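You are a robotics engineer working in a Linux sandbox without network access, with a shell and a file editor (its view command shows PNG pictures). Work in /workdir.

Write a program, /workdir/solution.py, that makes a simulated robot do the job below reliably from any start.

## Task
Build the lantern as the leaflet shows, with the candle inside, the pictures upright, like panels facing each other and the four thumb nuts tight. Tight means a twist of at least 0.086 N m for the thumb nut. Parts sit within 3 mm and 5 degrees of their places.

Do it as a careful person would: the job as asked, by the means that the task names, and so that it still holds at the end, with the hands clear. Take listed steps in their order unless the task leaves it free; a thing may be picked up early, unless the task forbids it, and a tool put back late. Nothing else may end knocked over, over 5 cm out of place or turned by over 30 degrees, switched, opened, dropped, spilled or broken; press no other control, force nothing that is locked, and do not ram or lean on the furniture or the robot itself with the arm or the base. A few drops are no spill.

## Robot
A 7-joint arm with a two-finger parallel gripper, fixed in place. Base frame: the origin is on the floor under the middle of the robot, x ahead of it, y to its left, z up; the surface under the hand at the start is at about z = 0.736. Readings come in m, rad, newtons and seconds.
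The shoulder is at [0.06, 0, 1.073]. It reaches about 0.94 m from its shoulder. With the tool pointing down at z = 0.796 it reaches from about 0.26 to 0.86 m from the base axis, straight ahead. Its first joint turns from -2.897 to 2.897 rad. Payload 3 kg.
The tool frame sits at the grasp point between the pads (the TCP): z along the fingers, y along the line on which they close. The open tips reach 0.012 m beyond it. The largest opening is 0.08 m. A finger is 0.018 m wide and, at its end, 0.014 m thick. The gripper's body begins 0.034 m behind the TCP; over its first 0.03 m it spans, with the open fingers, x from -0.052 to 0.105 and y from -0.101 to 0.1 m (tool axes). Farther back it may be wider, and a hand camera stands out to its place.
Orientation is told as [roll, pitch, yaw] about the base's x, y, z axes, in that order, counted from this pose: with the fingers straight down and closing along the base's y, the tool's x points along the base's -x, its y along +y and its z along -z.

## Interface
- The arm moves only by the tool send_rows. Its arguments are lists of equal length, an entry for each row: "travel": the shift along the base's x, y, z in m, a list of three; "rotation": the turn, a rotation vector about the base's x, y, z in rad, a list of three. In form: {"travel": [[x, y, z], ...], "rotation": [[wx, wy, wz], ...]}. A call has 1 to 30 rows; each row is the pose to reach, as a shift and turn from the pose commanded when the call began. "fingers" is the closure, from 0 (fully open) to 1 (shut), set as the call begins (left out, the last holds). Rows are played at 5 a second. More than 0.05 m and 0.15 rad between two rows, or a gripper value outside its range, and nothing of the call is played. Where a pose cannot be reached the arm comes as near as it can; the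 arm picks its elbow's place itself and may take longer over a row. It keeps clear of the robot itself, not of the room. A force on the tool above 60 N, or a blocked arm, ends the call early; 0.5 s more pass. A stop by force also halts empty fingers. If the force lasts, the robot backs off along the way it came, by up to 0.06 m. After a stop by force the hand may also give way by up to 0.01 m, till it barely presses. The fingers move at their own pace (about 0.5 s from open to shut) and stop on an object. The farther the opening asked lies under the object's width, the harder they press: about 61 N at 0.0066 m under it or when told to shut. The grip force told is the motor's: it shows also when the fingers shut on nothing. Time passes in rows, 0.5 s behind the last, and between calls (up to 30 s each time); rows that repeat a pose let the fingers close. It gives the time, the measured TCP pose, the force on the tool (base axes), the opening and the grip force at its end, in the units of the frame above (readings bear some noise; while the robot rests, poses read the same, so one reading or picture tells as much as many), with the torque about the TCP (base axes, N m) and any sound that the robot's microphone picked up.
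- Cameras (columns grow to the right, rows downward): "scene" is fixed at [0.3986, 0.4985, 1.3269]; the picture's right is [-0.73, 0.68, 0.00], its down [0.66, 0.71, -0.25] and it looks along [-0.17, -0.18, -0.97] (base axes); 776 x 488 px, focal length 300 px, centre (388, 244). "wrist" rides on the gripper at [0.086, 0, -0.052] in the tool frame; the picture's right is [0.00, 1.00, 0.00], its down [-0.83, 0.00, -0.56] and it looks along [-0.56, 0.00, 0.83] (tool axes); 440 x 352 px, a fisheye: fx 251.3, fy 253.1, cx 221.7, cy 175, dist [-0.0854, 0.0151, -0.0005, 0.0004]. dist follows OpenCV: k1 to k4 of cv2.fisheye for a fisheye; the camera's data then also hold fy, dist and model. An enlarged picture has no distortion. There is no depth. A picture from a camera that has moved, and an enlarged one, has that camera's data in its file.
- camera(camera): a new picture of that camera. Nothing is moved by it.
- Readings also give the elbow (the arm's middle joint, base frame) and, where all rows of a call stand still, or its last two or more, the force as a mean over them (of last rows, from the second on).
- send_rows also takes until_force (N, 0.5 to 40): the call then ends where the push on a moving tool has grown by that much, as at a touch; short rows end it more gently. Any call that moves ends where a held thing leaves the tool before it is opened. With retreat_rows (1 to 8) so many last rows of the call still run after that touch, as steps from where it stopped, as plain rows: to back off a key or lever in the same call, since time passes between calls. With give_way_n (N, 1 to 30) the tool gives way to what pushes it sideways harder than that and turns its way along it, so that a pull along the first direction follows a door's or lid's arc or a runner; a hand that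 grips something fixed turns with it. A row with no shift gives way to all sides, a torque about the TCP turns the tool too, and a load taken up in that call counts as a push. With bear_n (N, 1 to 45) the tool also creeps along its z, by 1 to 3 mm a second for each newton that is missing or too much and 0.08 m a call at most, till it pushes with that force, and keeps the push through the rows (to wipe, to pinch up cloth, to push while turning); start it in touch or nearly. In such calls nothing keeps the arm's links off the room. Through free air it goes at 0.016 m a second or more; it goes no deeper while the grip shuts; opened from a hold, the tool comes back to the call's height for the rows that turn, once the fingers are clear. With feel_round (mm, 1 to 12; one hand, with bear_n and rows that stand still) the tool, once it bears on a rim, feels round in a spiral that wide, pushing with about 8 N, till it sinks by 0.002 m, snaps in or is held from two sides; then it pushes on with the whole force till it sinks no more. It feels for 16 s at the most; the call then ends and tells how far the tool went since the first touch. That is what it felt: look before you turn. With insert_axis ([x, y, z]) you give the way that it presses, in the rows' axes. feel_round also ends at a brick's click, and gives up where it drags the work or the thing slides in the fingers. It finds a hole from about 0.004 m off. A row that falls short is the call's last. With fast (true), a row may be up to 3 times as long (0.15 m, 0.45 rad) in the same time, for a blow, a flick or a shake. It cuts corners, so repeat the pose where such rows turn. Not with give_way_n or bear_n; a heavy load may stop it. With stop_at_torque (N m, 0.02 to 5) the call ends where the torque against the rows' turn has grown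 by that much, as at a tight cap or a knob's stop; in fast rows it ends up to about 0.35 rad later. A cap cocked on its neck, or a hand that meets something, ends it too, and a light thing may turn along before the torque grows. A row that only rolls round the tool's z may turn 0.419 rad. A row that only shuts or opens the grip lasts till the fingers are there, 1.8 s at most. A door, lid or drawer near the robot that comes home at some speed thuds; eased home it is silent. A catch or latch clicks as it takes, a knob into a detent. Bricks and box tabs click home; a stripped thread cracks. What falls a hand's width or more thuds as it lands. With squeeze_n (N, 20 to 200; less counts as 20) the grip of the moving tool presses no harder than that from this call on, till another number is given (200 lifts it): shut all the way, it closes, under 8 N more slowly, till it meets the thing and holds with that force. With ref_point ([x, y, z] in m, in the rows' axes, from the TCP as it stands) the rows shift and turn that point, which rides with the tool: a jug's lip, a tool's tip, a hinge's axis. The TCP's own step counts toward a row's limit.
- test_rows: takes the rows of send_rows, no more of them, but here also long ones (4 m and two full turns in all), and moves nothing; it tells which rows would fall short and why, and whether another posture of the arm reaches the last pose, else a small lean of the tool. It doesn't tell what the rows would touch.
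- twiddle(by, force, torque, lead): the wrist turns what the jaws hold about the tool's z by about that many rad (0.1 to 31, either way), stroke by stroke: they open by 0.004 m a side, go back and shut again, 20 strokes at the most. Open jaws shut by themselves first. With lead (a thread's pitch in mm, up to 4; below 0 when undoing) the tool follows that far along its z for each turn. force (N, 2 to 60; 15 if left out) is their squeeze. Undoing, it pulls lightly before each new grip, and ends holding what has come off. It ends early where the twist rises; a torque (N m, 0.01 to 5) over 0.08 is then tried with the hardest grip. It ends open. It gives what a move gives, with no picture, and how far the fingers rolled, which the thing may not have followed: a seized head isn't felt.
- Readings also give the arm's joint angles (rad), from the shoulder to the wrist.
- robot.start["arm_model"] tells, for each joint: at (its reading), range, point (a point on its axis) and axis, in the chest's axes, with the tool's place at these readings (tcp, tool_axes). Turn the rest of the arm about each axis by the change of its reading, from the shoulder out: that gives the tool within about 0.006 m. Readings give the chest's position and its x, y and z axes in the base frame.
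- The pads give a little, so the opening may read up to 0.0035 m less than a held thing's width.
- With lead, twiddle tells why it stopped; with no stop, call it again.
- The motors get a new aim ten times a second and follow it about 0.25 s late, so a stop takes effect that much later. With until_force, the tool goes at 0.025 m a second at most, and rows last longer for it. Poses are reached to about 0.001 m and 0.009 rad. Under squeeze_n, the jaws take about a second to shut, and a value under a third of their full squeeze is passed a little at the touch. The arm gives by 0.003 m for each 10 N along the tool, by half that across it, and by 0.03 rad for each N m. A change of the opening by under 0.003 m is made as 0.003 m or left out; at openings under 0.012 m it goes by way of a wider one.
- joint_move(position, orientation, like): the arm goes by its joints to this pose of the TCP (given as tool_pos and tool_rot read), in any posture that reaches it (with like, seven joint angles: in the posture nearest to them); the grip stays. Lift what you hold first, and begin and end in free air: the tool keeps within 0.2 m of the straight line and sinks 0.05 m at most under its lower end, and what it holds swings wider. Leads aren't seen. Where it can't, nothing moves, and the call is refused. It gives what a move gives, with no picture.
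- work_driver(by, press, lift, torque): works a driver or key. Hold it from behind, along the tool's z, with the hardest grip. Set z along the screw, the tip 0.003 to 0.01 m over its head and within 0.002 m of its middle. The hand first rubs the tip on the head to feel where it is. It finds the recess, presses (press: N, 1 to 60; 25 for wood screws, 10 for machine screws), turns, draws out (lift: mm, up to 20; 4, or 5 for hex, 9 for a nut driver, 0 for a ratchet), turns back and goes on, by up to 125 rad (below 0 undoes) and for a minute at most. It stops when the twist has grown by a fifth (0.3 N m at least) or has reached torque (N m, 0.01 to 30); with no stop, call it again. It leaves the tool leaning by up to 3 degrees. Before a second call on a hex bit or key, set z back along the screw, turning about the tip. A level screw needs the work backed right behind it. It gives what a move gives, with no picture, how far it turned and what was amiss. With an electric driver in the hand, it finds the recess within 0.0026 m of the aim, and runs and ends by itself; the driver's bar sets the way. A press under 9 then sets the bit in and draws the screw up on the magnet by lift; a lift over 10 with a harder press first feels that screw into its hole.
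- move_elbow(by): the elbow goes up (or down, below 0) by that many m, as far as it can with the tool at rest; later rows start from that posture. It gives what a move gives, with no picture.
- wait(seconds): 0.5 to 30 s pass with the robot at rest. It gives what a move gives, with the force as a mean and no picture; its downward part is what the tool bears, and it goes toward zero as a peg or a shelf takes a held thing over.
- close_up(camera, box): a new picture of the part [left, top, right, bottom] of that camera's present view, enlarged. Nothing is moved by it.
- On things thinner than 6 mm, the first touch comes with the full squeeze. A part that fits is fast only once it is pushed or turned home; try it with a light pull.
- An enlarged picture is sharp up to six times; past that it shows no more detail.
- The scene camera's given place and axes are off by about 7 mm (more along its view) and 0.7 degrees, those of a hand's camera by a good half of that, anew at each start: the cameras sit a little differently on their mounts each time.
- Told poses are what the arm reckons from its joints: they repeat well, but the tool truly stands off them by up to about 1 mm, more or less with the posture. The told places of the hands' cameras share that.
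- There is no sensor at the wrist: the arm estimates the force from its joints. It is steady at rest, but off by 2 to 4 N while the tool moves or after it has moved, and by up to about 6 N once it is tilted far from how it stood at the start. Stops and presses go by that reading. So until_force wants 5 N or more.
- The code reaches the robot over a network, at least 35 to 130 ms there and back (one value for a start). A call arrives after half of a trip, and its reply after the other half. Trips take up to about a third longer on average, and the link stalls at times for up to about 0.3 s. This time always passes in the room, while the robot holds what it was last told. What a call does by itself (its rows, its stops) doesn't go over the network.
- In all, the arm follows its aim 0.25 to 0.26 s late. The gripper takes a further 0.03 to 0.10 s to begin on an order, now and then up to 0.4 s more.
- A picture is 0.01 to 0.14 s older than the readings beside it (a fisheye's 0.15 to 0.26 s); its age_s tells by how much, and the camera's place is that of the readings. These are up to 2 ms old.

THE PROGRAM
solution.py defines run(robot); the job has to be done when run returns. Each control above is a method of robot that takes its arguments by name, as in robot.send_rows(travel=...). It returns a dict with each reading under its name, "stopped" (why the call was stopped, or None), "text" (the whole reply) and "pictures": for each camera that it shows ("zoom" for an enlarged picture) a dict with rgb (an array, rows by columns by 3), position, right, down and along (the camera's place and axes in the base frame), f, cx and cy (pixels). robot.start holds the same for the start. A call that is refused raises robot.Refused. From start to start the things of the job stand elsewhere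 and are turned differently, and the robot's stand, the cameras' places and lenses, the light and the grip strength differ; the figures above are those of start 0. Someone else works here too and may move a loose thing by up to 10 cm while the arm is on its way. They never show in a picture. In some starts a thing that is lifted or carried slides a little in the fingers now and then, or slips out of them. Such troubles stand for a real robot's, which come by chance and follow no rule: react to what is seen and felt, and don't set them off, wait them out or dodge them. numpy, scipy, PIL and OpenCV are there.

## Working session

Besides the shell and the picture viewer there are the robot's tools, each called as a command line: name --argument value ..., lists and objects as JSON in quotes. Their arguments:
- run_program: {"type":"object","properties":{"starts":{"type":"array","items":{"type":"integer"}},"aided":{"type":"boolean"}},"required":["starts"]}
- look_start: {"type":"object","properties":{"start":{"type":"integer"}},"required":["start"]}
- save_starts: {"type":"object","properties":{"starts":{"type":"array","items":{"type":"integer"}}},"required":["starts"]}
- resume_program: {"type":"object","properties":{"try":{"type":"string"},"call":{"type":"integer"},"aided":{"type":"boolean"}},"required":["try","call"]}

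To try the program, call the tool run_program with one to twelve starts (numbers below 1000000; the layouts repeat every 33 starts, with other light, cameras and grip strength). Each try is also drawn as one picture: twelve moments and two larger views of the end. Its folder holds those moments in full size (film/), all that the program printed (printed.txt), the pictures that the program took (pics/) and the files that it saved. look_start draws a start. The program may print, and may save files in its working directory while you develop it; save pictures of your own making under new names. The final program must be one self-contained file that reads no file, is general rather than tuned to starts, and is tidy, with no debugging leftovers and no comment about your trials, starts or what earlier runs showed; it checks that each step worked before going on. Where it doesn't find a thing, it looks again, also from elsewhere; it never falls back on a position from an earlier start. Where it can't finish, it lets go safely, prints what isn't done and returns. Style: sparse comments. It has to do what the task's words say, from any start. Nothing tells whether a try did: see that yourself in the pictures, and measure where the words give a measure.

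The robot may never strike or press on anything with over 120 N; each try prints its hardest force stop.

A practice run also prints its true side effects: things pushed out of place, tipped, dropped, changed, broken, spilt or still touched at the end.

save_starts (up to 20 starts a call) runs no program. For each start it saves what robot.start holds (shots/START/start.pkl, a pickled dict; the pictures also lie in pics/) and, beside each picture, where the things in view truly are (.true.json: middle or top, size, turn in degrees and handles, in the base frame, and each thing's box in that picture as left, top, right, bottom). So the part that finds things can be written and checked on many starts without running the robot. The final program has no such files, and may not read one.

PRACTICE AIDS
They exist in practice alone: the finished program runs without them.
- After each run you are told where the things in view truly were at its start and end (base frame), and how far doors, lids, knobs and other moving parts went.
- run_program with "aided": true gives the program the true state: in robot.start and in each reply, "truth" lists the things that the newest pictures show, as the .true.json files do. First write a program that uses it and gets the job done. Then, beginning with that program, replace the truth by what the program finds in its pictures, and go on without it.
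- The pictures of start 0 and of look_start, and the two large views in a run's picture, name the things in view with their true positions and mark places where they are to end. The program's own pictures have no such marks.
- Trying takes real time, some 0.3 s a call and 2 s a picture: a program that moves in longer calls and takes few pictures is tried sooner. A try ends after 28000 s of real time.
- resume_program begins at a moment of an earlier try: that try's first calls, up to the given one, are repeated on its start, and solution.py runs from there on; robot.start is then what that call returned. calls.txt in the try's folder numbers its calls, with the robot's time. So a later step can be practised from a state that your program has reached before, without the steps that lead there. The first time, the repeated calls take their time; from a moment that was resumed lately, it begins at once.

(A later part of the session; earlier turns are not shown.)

```bash
cd /workdir && wc -l src/*.py && ls tries 2>/dev/null | tail -15; ls
```

```text
  110 src/10_geom.py
  328 src/20_arm.py
  212 src/25_fit.py
  115 src/27_parts.py
   53 src/30_calib.py
   81 src/35_hunt.py
  134 src/40_room.py
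  306 src/45_scene.py
  262 src/50_hand.py
   77 src/55_site.py
  284 src/60_build.py
 1962 total
__pycache__
dev
pics
runs
scenes
shots
solution.py
src
start0
v
```

```bash
cd /workdir && cat src/60_build.py
```

```text
# ---------------------------------------------------------------- the assembly

PITCH, THREAD, SEATED, HALF_ROLL = 0.001, 0.0055, 0.002, 2.2
SEAT_TORQUE, TIGHT_TORQUE = 0.08, 0.1
GATES = {CANDLE: [PLATE - SEAT], POST: [ROD_TOP - SEAT, STUD_FOOT - SEAT, PLATE - SEAT], PANEL: [POST_TOP - PLATE],
         ROOF: [ROD_TOP - POST_TOP, STUD_FOOT - POST_TOP], NUT: [ROD_TOP - ROOF_TOP - THREAD]}


class Builder:
    def __init__(self, arm, scene):
        self.arm, self.scene, self.hand = arm, scene, Hand(arm, scene)

    def measure_base(self, spots=(), spin=0.0):
        """Measures the base anew; it may have turned along with the tool by up to spin."""
        arm, scene, base = self.arm, self.scene, self.scene.base
        views = [arm.look(base.corners)] + [arm.look(base.pose.out(spot), 0.025) for spot in spots]
        guesses = [base.pose.turned(-UP * angle, arm.tool.p) for angle in np.arange(0, spin + 0.05, 0.1)]
        play, pivot = 0.002 * (base.shape is BASE), base.pose.into(arm.tool.p)
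        for reach in (1, 3):
            free = freedoms(0.005 * reach, 0.005 * reach, play, play, play, 0.05 * reach)
            pose, share = best_of(fit(base.shape, guess, views, free, scene.shapes(base), pivot) for guess in guesses)
            if share > SURE:
                break
        if share < (STILL_THERE if spin else LIKELY):
            raise Trouble(f"the {base.name} is not where it was")
        scene.move(base, pose)

    def measure_stud(self, top):
        view = self.arm.look(top, 0.015)
        pose, share = fit(STUD, Pose(top), [view], freedoms(0.0015, 0.0015), self.scene.shapes(self.scene.base))
        return pose.p if share > LIKELY else top

    def measure_grooves(self, place):
        """The pose of a panel whose edges lie in the grooves of the two posts next to that place."""
        mouths = []
        for end in place.out(PANEL_HALF * [[1, 0, 0], [-1, 0, 0]]):
            post = min(self.scene.posts, key=lambda p: norm(p.pose.p - end))
            view, free = self.arm.look(post.pose.out(UP * POST_LENGTH), 0.024), freedoms(0.002, 0.002, rz=0.08)
            pose, share = fit(POST, post.pose, [view], free, self.scene.shapes(post), step=0.0008)
            if share < LIKELY:
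                raise Trouble("a post is not in its place")
            post.pose = pose
            mouths.append(min(pose.out(circle(0.0085, POST_LENGTH, 4)), key=lambda mouth: norm(mouth - place.p)))
        return upright(np.mean(mouths, 0), bearing(mouths[0] - mouths[1])).at_height(place.p[2])

    def target(self, slot):
        """Where the held part must go, from new pictures of the part and its place."""
        arm, hand, base = self.arm, self.hand, self.scene.base
        shape = hand.held.shape
        entry = GATES[shape][0]
        hover, spots = (base.pose @ slot @ hand.grip.inv()).raised(entry + 0.014), [slot.p + UP * entry]
        if shape is ROOF:
            hover = hover.shifted(-0.04 * hover.R[:, 0])
            spots = sorted(RODS + UP * ROD_TOP, key=lambda rod: norm(base.pose.out(rod) - hover.out(MOUNT.p)))[:2]
        hand.travel(hover)
        hand.sense_grip()
        self.measure_base(spots)
        if shape is PANEL:
            return self.measure_grooves(base.pose @ slot)
        mouth = base.pose.out(slot.p + UP * entry)
        return upright(self.measure_stud(mouth) if shape is NUT else mouth, (base.pose @ slot).yaw).raised(-entry)

    def insert(self, things, slots):
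        """Brings one of these things into one of these equivalent poses on the base and holds it there."""
        arm, hand, base, gates = self.arm, self.hand, self.scene.base, GATES[things[0].shape]
        loose = [thing for thing in things if thing.host is not base]
        if not loose:
            raise Trouble(f"no {things[0].name} is left")
        slot = base.pose.inv() @ hand.take_one(loose, [base.pose @ slot for slot in slots], gates[0] + 0.016)
        if hand.held.shape is NUT:
            tool = base.pose @ slot @ hand.grip.inv()
            slot = slot.turned(UP * (middle_yaw(tool.p) + HALF_ROLL - yaw_and_lean(tool)[0]))
        for _ in range(3):
            goal = self.target(slot)
            if strain(self.scene.room(hand.held), goal @ hand.grip.inv(), arm.opening, gates[0]) == np.inf:
                break
            short = hand.slide_in(goal, gates)
            if not short:
                hand.held.pose = base.pose @ slot
                return hand.held
            hand.lift(gates[0] + 0.014 - short)
        hand.put_away()
        raise Trouble(f"a {things[0].name} does not go in")

    def occupant(self, things, slot, tolerance):
        place = (self.scene.base.pose @ slot).out(things[0].shape.middle)
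        return next((t for t in things if t.standing and norm(t.middle - place) < tolerance), None)

    def install(self, things, slots):
        thing, base = self.occupant(things, slots[0], 0.002), self.scene.base
        if thing:
            thing.host = base
            return
        thing = self.insert(things, slots)
        self.hand.let_go()
        self.hand.lift(0.04)
        thing.host, view, free = base, self.arm.look(thing.corners), freedoms(0.0015, 0.0015, rz=0.02)
        for _ in range(2):
            pose, share = fit(thing.shape, thing.pose, [view], free, self.scene.shapes(thing))
            if share > LIKELY and norm(pose.p - thing.pose.p) < 0.0025:
                return
            with contextlib.suppress(Trouble):
                self.measure_base()
        thing.host = None
        raise Trouble(f"the {thing.name} does not sit right")

    def centre_on(self, nut):
        """Puts the open jaws round a nut on its stud, and tells its height over the roof."""
        arm, base = self.arm, self.scene.base
        if arm.opening < WIDTH[NUT] or norm((arm.tool.p - nut.pose.out(UP * GRIP_HEIGHT[NUT])) * [1, 1, 0.4]) > 0.006:
            arm.open_to(WIDTH[NUT] + SLACK)
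            self.hand.travel(tool_pose(nut.pose.out(UP * 0.05), middle_yaw(nut.pose.p)))
        pose, share = fit(NUT, nut.pose.raised(-0.002), [arm.look(nut.corners, 0.012)], freedoms(0.004, 0.004, 0.005))
        if share < STILL_THERE:
            nut.host = None
            raise Trouble("a nut is not on its stud")
        self.scene.move(base, base.pose.shifted((pose.p - nut.pose.p) * [1, 1, 0]))
        arm.align(tool_pose(pose.out(UP * GRIP_HEIGHT[NUT]), yaw_and_lean(arm.aim)[0]), tolerance=0.0006)
        return base.pose.into(pose.p)[2] - ROOF_TOP

    def run_down(self, nut):
        arm = self.arm
        for force in (20, 20, 20, 25, 25, 30, 30):
            turns = self.centre_on(nut) / PITCH
            if not arm.twiddle(np.clip(2 * np.pi * turns + 5, 5, 24), force, SEAT_TORQUE, PITCH):
                continue
            if self.centre_on(nut) < SEATED:
                return
            arm.twiddle(-7, 30, 0.3, PITCH)
        raise Trouble("a nut does not run down")

    def start_thread(self, slots):
        """Sets a nut on its stud and rolls it into the thread before the jaws first open."""
        arm, nut = self.arm, self.insert(self.scene.nuts, slots)
        for drop in (PITCH, 0):
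            arm.play([arm.aim.turned(-UP * angle, nut.pose.p).raised(-drop) for angle in np.linspace(0, HALF_ROLL, 18)])
        self.hand.let_go()
        return nut

    def screw_on(self, rod):
        slots = [upright(rod + UP * (ROOF_TOP + THREAD), yaw) for yaw in TURNS]
        nut = self.occupant(self.scene.nuts, slots[0], 0.008) or self.start_thread(slots)
        nut.host = self.scene.base
        self.run_down(nut)
        self.hand.lift(0.04)

    def tighten(self, nut):
        """Proves that the nut resists, then ends on a forward turn, as a stop by torque eases it a little."""
        arm, base = self.arm, self.scene.base
        for _ in range(12):
            self.centre_on(nut)
            yaw, reached = base.pose.yaw, arm.twiddle(0.2, 60, TIGHT_TORQUE, PITCH)
            self.measure_base(spin=0.3)
            if reached or wrap(yaw - base.pose.yaw) > 0.12:
                if self.centre_on(nut) > SEATED:
                    self.run_down(nut)
                arm.wrench()
                self.measure_base(spin=0.4)
                return self.hand.lift(0.04)
        raise Trouble("a nut does not come tight")

    def make_room(self, things):
        """Moves small things away that would be hard to take when their turn comes."""
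        while things:
            things = [t for t in things if t.stray and hemmed_in(self.scene.later_room(t), t)]
            moved = self.hand.move_one(things)
            things = [t for t in things if moved and t is not moved]

    def handles(self):
        """The base can be taken by a bare rod, and by the roof's knob once nuts hold it."""
        scene = self.scene
        if scene.base.shape is LANTERN:
            return [np.zeros(3)] if sum(nut.host is scene.base for nut in scene.nuts) > 1 else []
        return [rod for rod in RODS if not self.occupant(scene.posts, Pose(rod + UP * SEAT), 0.01)]

    def pull_base(self, site):
        """Slides the base one step, as it is too heavy for a weak grip, and tells whether there was one to make."""
        arm, hand, base = self.arm, self.hand, self.scene.base
        for handle, step in pulls_toward(self.scene, site, self.handles()):
            grips = [(grip.shifted(handle), cost) for grip, cost in top_grips(base.shape, 0.4)]
            plan = hand.plan(base, grips, [(base.pose.shifted(step), 0)])
            if plan:
                hand.take(base, plan[0])
                arm.glide(arm.aim.shifted(step), until_force=BUMP)
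                hand.let_go()
                self.scene.move(base, dragged(base.pose, handle, step))
                hand.lift(0.04)
                self.measure_base()
                return True
        return False

    def bring_base(self):
        scene = self.scene
        for may_park in (True, False):
            scene.site = choose_site(scene, may_park) if self.handles() else None
            if not scene.site:
                return
            self.make_room(scene.things)
            for _ in range(14):
                if not self.pull_base(scene.site):
                    break
        scene.site = None

    def steps(self):
        scene = self.scene
        yield "base", self.bring_base, ()
        yield "candle", self.install, ([scene.candle], [upright(UP * SEAT, yaw) for yaw in TURNS])
        yield "nuts", self.make_room, (scene.nuts,)
        rods = sorted(RODS, key=lambda rod: -norm(scene.base.pose.out(rod) - SHOULDER))
        for rod in rods:
            yield "posts", self.install, (scene.posts, [upright(rod + UP * SEAT, yaw) for yaw in TURNS[::6]])
        for pair, sides in (scene.panels[:2], TURNS[[0, 12]]), (scene.panels[2:], TURNS[[6, 18]]):
            for side in sides:
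                foot = 0.052 * heading(side) + UP * PLATE
                yield "panels", self.install, (pair, [upright(foot, side + QUARTER), upright(foot, side - QUARTER)])
        yield "roof", self.install, ([scene.roof], [upright(UP * POST_TOP, yaw) for yaw in TURNS[::6]])
        yield "roof", scene.close_lantern, ()
        for rod in rods:
            yield "nuts", self.screw_on, (rod,)
        for nut in scene.nuts:
            yield "nuts", self.tighten, (nut,)

    def free_hand(self):
        arm, hand = self.arm, self.hand
        arm.aim = arm.locate()
        if hand.held in (None, self.scene.base) and arm.reply["finger_force"] > 3:
            hand.let_go()
        arm.move(arm.aim.raised(0.02), rest=4)
        if hand.held and arm.opening < WIDTH[hand.held.shape] / 2:
            self.scene.move(hand.held, hand.origin)
            hand.let_go()
        if hand.held:
            hand.put_away()

    def recover(self):
        self.free_hand()
        self.scene.look_again()
        for post in self.scene.posts:
            if not post.standing:
                post.pose = handier_end(self.scene.room(post), post)
                self.hand.move_one([post])
        self.bring_base()

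    def give_up(self):
        """Lets go of anything held where it is borne, and lifts the hand clear."""
        arm = self.arm
            self.free_hand()
        with contextlib.suppress(arm.robot.Refused):
            if self.hand.held:
                arm.lower(self.scene.z)
                self.hand.let_go()
            arm.move(arm.aim.at_height(self.scene.z + 0.3))

    def build(self):
        steps = self.steps()
        for name, action, arguments in steps:
            for attempt in range(9):
                self.hand.doubts = attempt
                try:
                    if attempt:
                        self.recover()
                    action(*arguments)
                    break
                except Exception as trouble:
                    reason = trouble
            else:
                print(f"Not done: {', '.join(dict.fromkeys([name] + [step[0] for step in steps]))} ({reason}).")
                return self.give_up()
        self.hand.lift(0.12)
        print("The lantern is built and its four nuts are tight.")


def run(robot):
    arm = Arm(robot)
    for _ in range(3):
        try:
            arm.open_to(0.08)
            scene = Scene(arm)
        except Exception as trouble:
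            reason = trouble
        else:
            return Builder(arm, scene).build()
    print(f"Not done: the whole lantern ({reason}).")
```

```bash
cd /workdir && cat src/50_hand.py src/55_site.py
```

```text
# ---------------------------------------------------------------- picking and placing

TURNS = np.arange(24) * np.pi / 12
SLANTS, SKEWS = np.arange(-4, 5) * 0.19, np.arange(-3, 4) * 0.33
GRIP_HEIGHT = {POST: POST_LENGTH - 0.008, PANEL: PANEL_HEIGHT - 0.009, ROOF: 0.036, CANDLE: 0.039, NUT: 0.0145,
               BASE: 0.148, LANTERN: POST_TOP + 0.036}
SIDE_GRIP = {POST: POST_LENGTH - 0.02, CANDLE: 0.03, NUT: 0.013}
WIDTH = {POST: 0.02, PANEL: 0.003, ROOF: 0.023, CANDLE: 0.038, NUT: 0.017, BASE: 0.006, LANTERN: 0.023}
SLACK, FINGER_WIDTH, AWKWARD, BUMP = 0.014, 0.018, 1.4, 15
TCP = np.zeros((1, 3))


def span(shape, grip):
    """How far the jaws must be apart to go round a thing."""
    if shape is NUT:
        return 2 * np.abs(grip.into(shape.corners)[:, 1]).max()
    skew = np.arcsin(abs(grip.R[2, 1]))
    return WIDTH[shape] / np.cos(skew) + FINGER_WIDTH * np.tan(skew)


def grip_at(point, yaw, tilt):
    return tool_pose(point, yaw, heading(yaw + QUARTER) * tilt)


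def top_grips(shape, most_tilt):
    """Tool poses in the frame of a standing thing, each with a cost."""
    yaws = {POST: TURNS[::6], PANEL: TURNS[::12], ROOF: TURNS[::6], LANTERN: TURNS[::6]}.get(shape, TURNS)
    tilts = np.arange(-most_tilt, most_tilt + 0.01, 0.1)
    return [(grip_at(UP * GRIP_HEIGHT[shape], yaw, tilt), 2 * abs(tilt)) for yaw in yaws for tilt in tilts]


def side_grips(shape, slants, skews=(0,), shifts=(0,)):
    """Grips of a lying thing; with a positive slant and no skew the hand comes from over its top end."""
    grips, lying = [], on_its_side(shape)
    for side, slant, skew, shift in grid([1, -1], slants, skews, shifts):
        along = SIDE_GRIP[shape] + 0.007 * np.sin(slant) * (skew == 0) + shift
        tool = grip_at(lying.out(UP * along), bearing(side * lying.axis) + skew, side * slant)
        lowest = 0.012 * np.cos(slant) + FINGER_WIDTH / 2 * abs(np.sin(slant)) + 0.002
        cost = 0.3 * (skew != 0) + 0.5 * abs(np.sin(2 * skew))
        grip = lying.inv() @ tool.at_height(max(tool.p[2], lowest))
        in_hand = grip.into(shape.points)
        if in_hand[:, 2].min() > -0.032 and norm(in_hand - MOUNT.p).min() > 0.035:
            grips.append((grip, cost))
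    return grips


def any_grips(thing):
    if thing.standing:
        return top_grips(thing.shape, 0.6)
    if thing.shape is POST:
        return side_grips(POST, SLANTS, SKEWS, [0, -0.0425, -0.085])
    return side_grips(thing.shape, SLANTS, TURNS[:12] if thing.shape is NUT else SKEWS[1:-1])


def strain(room, tool, opening, rise=0.04, daring=0.0):
    """How awkward a tool pose is; infinite if the arm cannot take it and go up from there."""
    cost = effort(tool)
    if cost == np.inf:
        return cost
    clearance = room.clearance(tool, opening)
    brushing = room.brushing(tool, opening) if daring and clearance == 0 else 1
    if clearance < MARGINS[0] and brushing > daring:
        return np.inf
    tightness = 0.004 / clearance if clearance else 5 + 30 * brushing
    return tightness + max(cost, effort(tool.raised(rise))) + 0.3 * (np.pi - tool.tilt) ** 2


def least_strain(room, shape, pose, grips):
    return min(cost + strain(room, pose @ grip, span(shape, grip) + SLACK) for grip, cost in grips)


def handier_end(room, post):
    """Either end of a lying post can count as its top."""
    ends = post.pose, post.pose.turned(UP * np.pi, post.middle)
    return min(ends, key=lambda pose: least_strain(room, POST, pose, side_grips(POST, SLANTS[6:])))


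def hemmed_in(room, thing):
    covered = room.chart.read(room.layers[2], thing.corners).max() > thing.pose.p[2] + 0.02
    return covered or least_strain(room, thing.shape, thing.pose, any_grips(thing)) > AWKWARD


class Hand:
    def __init__(self, arm, scene):
        self.arm, self.scene = arm, scene
        self.held, self.grip, self.origin = None, None, None
        self.doubts, self.dice = 0, np.random.default_rng(0)

    def travel(self, goal):
        """Goes up and across, no higher than it must, then feels its way down to the goal."""
        arm, start = self.arm, self.arm.aim
        if norm((goal.p - start.p)[:2]) < 0.006 and norm(turn_of(goal.R @ start.R.T)) < 0.05:
            return arm.glide(goal, until_force=BUMP)
        room, margin, path = self.scene.room(self.held), 0.014 if self.held else 0.034, between(start, goal, 0.02)
        load = self.grip.out(np.vstack([self.held.shape.points, self.held.shape.corners])) if self.held else TCP
        z, ceiling = max(start.p[2], goal.p[2], room.z + 0.05), room.z + 0.36
        while z < ceiling and any(room.clearance(pose.at_height(z), arm.opening, load) < margin for pose in path):
            z += 0.01
        arm.glide(start.at_height(z), goal.at_height(z))
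        if posture(goal)[0].p[2] < room.z + 0.3:
            arm.square_elbow()
        arm.glide(goal, until_force=BUMP)
        arm.raise_elbow()

    def plan(self, thing, grips, goals, rise=0.04, then=()):
        """The best grip of a thing and the best of its goals, where one of the later grips should work."""
        room, opening = self.scene.room(thing), WIDTH[thing.shape] + SLACK
        if thing is self.held:
            picks, leeway = [(0, self.grip.inv())], 0.005
        else:
            daring, leeway = 0.1 * max(0, self.doubts - 1), 0
            picks = [(strain(room, thing.pose @ grip, span(thing.shape, grip) + SLACK, daring=daring)
                      + cost + self.doubts * self.dice.random() / 4, grip) for grip, cost in grips]
        later = self.scene.later_room(thing) if then else None
        outlook = cache(lambda goal: min(5, least_strain(later, thing.shape, goal, then)) if then else 0)
        goals, least, best = sorted(goals, key=lambda g: g[1]), np.inf, None
        for pick, grip in sorted(picks, key=lambda p: p[0])[:24]:
            for goal, cost in goals:
                if pick + cost + 0.15 >= least:
                    break
                total = pick + cost + strain(room, goal.raised(leeway) @ grip, opening - 0.004, rise)
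                if total < least and total + outlook(goal) < least:
                    least, best = total + outlook(goal), (grip, goal)
        return best

    def take(self, thing, grip):
        arm, shape = self.arm, thing.shape
        arm.open_to(span(shape, grip) + SLACK)
        over, views = (thing.pose @ grip).raised(0.04), []
        sideways = min((over.raised(0.01).turned(UP * yaw) for yaw in (1.2, -1.2)), key=effort)
        for tool in [sideways] * (shape is PANEL) + [over]:
            self.travel(tool)
            views.append(arm.look(thing.corners))
        free = sliding(shape, thing.pose, 0.006)
        pose, share = fit(shape, thing.pose, views, free, self.scene.shapes(thing), shape.middle)
        if share < STILL_THERE:
            raise Trouble(f"the {thing.name} is not where it was")
        self.scene.move(thing, pose)
        arm.align((pose @ grip).raised(0.032))
        if arm.lower((pose @ grip).p[2]) > 0.002:
            raise Trouble(f"the hand met something at the {thing.name}")
        arm.shut(40 if shape is CANDLE else 200)
        if not WIDTH[shape] - 0.002 < arm.opening < span(shape, grip) + 0.004:
            raise Trouble(f"the fingers missed the {thing.name}")
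        self.held, self.origin, thing.host, tool = thing, pose, None, arm.locate()
        if not thing.standing and arm.opening < WIDTH[shape] + 0.002:
            pose = pose.turned(UP * wrap(bearing(tool.R[:, 1]) + QUARTER - bearing(pose.axis), np.pi), tool.p)
        self.grip = tool.inv() @ pose

    def sense_grip(self):
        """Measures how the held thing sits, allowing for a slide in the fingers."""
        arm, shape = self.arm, self.held.shape
        views, pivot = [arm.look((arm.tool @ self.grip).out(shape.corners), 0.012).in_hand()], self.grip.into(TCP[0])
        rocking = np.array([0.015, 0.004 if shape is PANEL else 0.03, 0.03]) * (shape not in (NUT, CANDLE))
        play = 0.0007 if shape is PANEL else 0.002
        grip, share = fit(shape, self.grip, views, freedoms(play, 0.001, play, *rocking), pivot=pivot, step=0.0008)
        wide = freedoms(0.008 * (shape is not PANEL), 0.001, 0.012, 0, 0.25)
        if shape is NUT:
            wide = np.vstack([freedoms(0.004, 0.002, 0.005), turning(grip.R.T[:2], 0.5)])
        slid = fit(shape, grip, views, wide, pivot=pivot, tries=8)[0]
        narrow = freedoms(play / 2, 0.001, play / 2, *rocking)
        slid, slid_share = fit(shape, slid, views, narrow, pivot=pivot, step=0.0008)
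        if max(share, slid_share) < STILL_THERE:
            raise Trouble(f"the {self.held.name} slipped")
        self.grip = slid if slid_share > share + 0.06 else grip
        self.scene.move(self.held, arm.tool @ self.grip)

    def lift(self, height):
        self.arm.glide(self.arm.aim.raised(height), step=0.015)

    def let_go(self):
        self.arm.open_to(self.arm.opening + SLACK - 0.004)
        self.held = None

    def slide_in(self, goal, gates):
        """Lowers the held part to its goal, past each height where it can catch, and tells how far it stays short."""
        arm, tool = self.arm, goal @ self.grip.inv()
        arm.align(tool.raised(gates[0] + 0.005), self.grip.p, 0.0005)
        for height, limit in [(gate - 0.0022, 0.001) for gate in gates] + [(-0.0005, 0.0028)]:
            radii = [0.0035, 0.0025, 0.0015]
            while arm.lower(tool.p[2] + height) > limit:
                if not radii:
                    return arm.tool.p[2] - tool.p[2]
                arm.wiggle(radii.pop())
        return 0

    def set_down(self, goal):
        arm, thing = self.arm, self.held
        self.travel((goal @ self.grip.inv()).raised(0.02))
        if arm.tool.out(MOUNT.p)[2] > goal.p[2] + 0.02:
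            with contextlib.suppress(Trouble):
                self.sense_grip()
        tool = goal @ self.grip.inv()
        arm.glide(tool.raised(0.01), until_force=BUMP)
        arm.lower(tool.p[2] - 0.001, BUMP, 0.002)
        self.let_go()
        self.scene.move(thing, goal)
        self.lift(0.04)

    def put_away(self):
        """Frees the hand: a thing goes back where it came from, or else onto a free spot."""
        thing = self.held
        if thing.shape is PANEL:
            slot = upright(self.origin.out(UP * SLOT / 2), self.origin.yaw).raised(-SLOT / 2)
            self.travel((slot @ self.grip.inv()).raised(SLOT + 0.02))
            if self.slide_in(slot, [SLOT]) > SLOT / 2:
                raise Trouble("the panel does not go into the rack")
            self.let_go()
            thing.pose, thing.host = self.origin, self.scene.rack
            self.lift(0.04)
        elif thing.shape is POST or thing.stray and not self.plan(thing, [], [(self.origin, 0)]):
            self.set_down(self.plan_move([thing])[2] or self.origin)
        else:
            self.set_down(self.origin)

    def plan_standing(self, thing):
        shape = thing.shape
        goals = [(upright(place, yaw), cost) for place, cost in self.scene.stands(thing) for yaw in TURNS]
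        grips = any_grips(thing) if thing.standing else side_grips(shape, SLANTS[4:])
        then = top_grips(shape, 0.1)[::4] if shape is CANDLE else top_grips(shape, 0)
        return self.plan(thing, grips, goals, then=then)

    def plan_lying(self, thing):
        if thing.standing and thing is not self.held:
            return None
        lying, spots = on_its_side(thing.shape), self.scene.free_spots(thing)
        goals = [(upright(place, yaw) @ lying, cost) for place, cost in spots for yaw in TURNS[::2]]
        return self.plan(thing, any_grips(thing), goals, then=side_grips(thing.shape, SLANTS[6:8]))

    def plan_move(self, things):
        for planner, thing in itertools.product([self.plan_standing, self.plan_lying], things):
            plan = planner(thing)
            if plan:
                return thing, *plan
        return None, None, None

    def move_one(self, things):
        """Stands one of these things in the open or else lays it there, and tells which."""
        thing, grip, goal = self.plan_move(things)
        if thing:
            self.take(thing, grip)
            self.lift(0.03)
            self.sense_grip()
            if norm(turn_of(self.grip.R @ grip.R)) > 0.08:
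                goal = self.plan_move([thing])[2] or goal
            self.set_down(goal)
        return thing

    def take_one(self, things, goals, rise):
        """Takes one of some like things in a grip that suits one of the goals, and tells which goal."""
        grips = top_grips(things[0].shape, 0 if things[0].shape is NUT else 0.4)
        for _ in range(5):
            for thing in things:
                plan = thing.standing and self.plan(thing, grips, [(goal, 0) for goal in goals], rise)
                if plan:
                    self.take(thing, plan[0])
                    return plan[1]
            if things[0].shape not in SIDE_GRIP or not self.move_one(things):
                break
        raise Trouble(f"there is no way to take a {things[0].name}")


# ---------------------------------------------------------------- where to build

EASY_REACH, TRAIL = (0.38, 0.75), 0.2
RIM = BASE.points[BASE.points[:, 2] == 0][::2]


def ways_to(scene, thing):
    """Maps with a bit for each good grip of a thing, set where the base's plate and its top leave that grip free."""
    chart, room = scene.chart, scene.room(*[other for other in scene.things if other is not scene.rack])
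    grips = any_grips(thing) if thing.stray else top_grips(thing.shape, 0.2)
    options = [(thing.pose @ grip, span(thing.shape, grip) + SLACK, cost) for grip, cost in grips]
    costs = np.array([cost + strain(room, tool, opening) for tool, opening, cost in options])
    good = np.flatnonzero(costs <= min(max(AWKWARD, costs.min() + 0.5), 9))
    free = np.ones((max(1, len(good)), 2, chart.size, chart.size), bool)
    for layers, i in zip(free, good):
        points = robot_points(*options[i][:2])
        for layer, height in zip(layers, (PLATE, scene.base.shape.corners[:, 2].max())):
            layer[tuple(chart.cells(points[points[:, 2] < scene.z + height + 0.007]).T[::-1])] = False
            layer &= morph(layer, cv2.MORPH_ERODE, 0.012)
    return np.packbits(free, 0).swapaxes(0, 1)


def choose_site(scene, may_park):
    """The best pose for the base, with its rods in easy reach and no part cut off, or None if it is there.

    Parking it out of easy reach for a while can free a part that lies behind it."""
    base, chart, steps = scene.base, scene.chart, np.arange(-32, 33) * 0.01
    moves = grid(steps, steps, np.arange(-8, 9) * 0.1)

    def placed(points):
        turned = (points[:, 0] + 1j * points[:, 1]) * np.exp(1j * (base.pose.yaw + moves[:, 2:]))
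        return base.pose.p[:2] + moves[:, None, :2] + np.dstack([turned.real, turned.imag])

    bother = {thing: np.clip(least_strain(scene.room(thing), thing.shape, thing.pose, any_grips(thing)) - AWKWARD, 0, 8)
              for thing in scene.beside_base() if thing.stray}
    gaps = scene.room(base, *[thing for thing in bother if bother[thing] < 0.3 and base.shape is BASE]).gaps
    moves = moves[(chart.read(np.minimum(gaps, scene.inland), base.pose.p[:2] + moves[:, :2]) > 0.06) | ~moves.any(1)]
    gap, inland = chart.read(np.array([gaps, scene.inland]), placed(RIM)).min(2)
    shift, reach = norm(moves[:, :2]) + 0.1 * np.abs(moves[:, 2]), norm(placed(RODS) - SHOULDER[:2])
    stretch = (np.abs(reach - np.clip(reach, *EASY_REACH)).max(1) / 0.027) ** 6
    if may_park and max(bother.values(), default=0) > 4:
        stretch = np.where((shift > 0) & (reach.min(1) < 0.79), np.minimum(stretch, 4), stretch)
    cramped = 0.015 / np.clip(gap, 1e-4, 0.05) + 0.008 / np.clip(inland + 0.005, 1e-4, 0.06)
    cost = stretch + shift + (shift > 0) * (0.6 + cramped)
    best = np.argsort(cost)[:10000]
    moves, cost = moves[best], cost[best]
    rim, rods = placed(RIM), placed(RODS)
    for thing in scene.beside_base():
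        low, high = ways_to(scene, thing)
        by_base = by_lantern = np.bitwise_and.reduce(chart.read(high, rim), 2).any(0)
        if all(post.host is not base for post in scene.posts):
            by_base = np.bitwise_and.reduce(np.dstack([chart.read(low, rim), chart.read(high, rods)]), 2).any(0)
        cost += ~by_lantern * 0.25 + ~by_base * bother[thing] if thing in bother else ~by_lantern * 8
    x, y, spin = moves[cost.argmin()]
    return upright(base.pose.p + [x, y, 0], base.pose.yaw + spin) if x or y or spin else None



def dragged(pose, handle, step):
    """The base swings in behind the point that it is pulled by."""
    hitch = pose.out(handle)
    return pose.turned(np.cross(unit(hitch - pose.p), step) / TRAIL, hitch).shifted(step)


def pulls_toward(scene, site, handles):
    """Handles and steps that slide the base nearer to its site and past other things, the best first."""
    start, gaps = scene.base.pose, np.minimum(scene.room(scene.base).gaps, scene.inland + 0.01)

    def miss(*poses):
        crowding = np.maximum(0, 0.01 - scene.chart.read(gaps, np.array([pose.out(RIM) for pose in poses])))
        return norm(poses[-1].out(RODS) - site.out(RODS)).mean() + 200 * np.square(crowding).sum(1).mean()

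    pulls = [(miss(dragged(start, handle, step / 2), dragged(start, handle, step)), handle, step)
             for handle in handles for length in (0.012, 0.025, 0.04, 0.06) for step in circle(length, 0)]
    worthwhile = miss(start) - 0.003
    return [pull[1:] for pull in sorted(pulls, key=lambda pull: pull[0]) if pull[0] < worthwhile]
```

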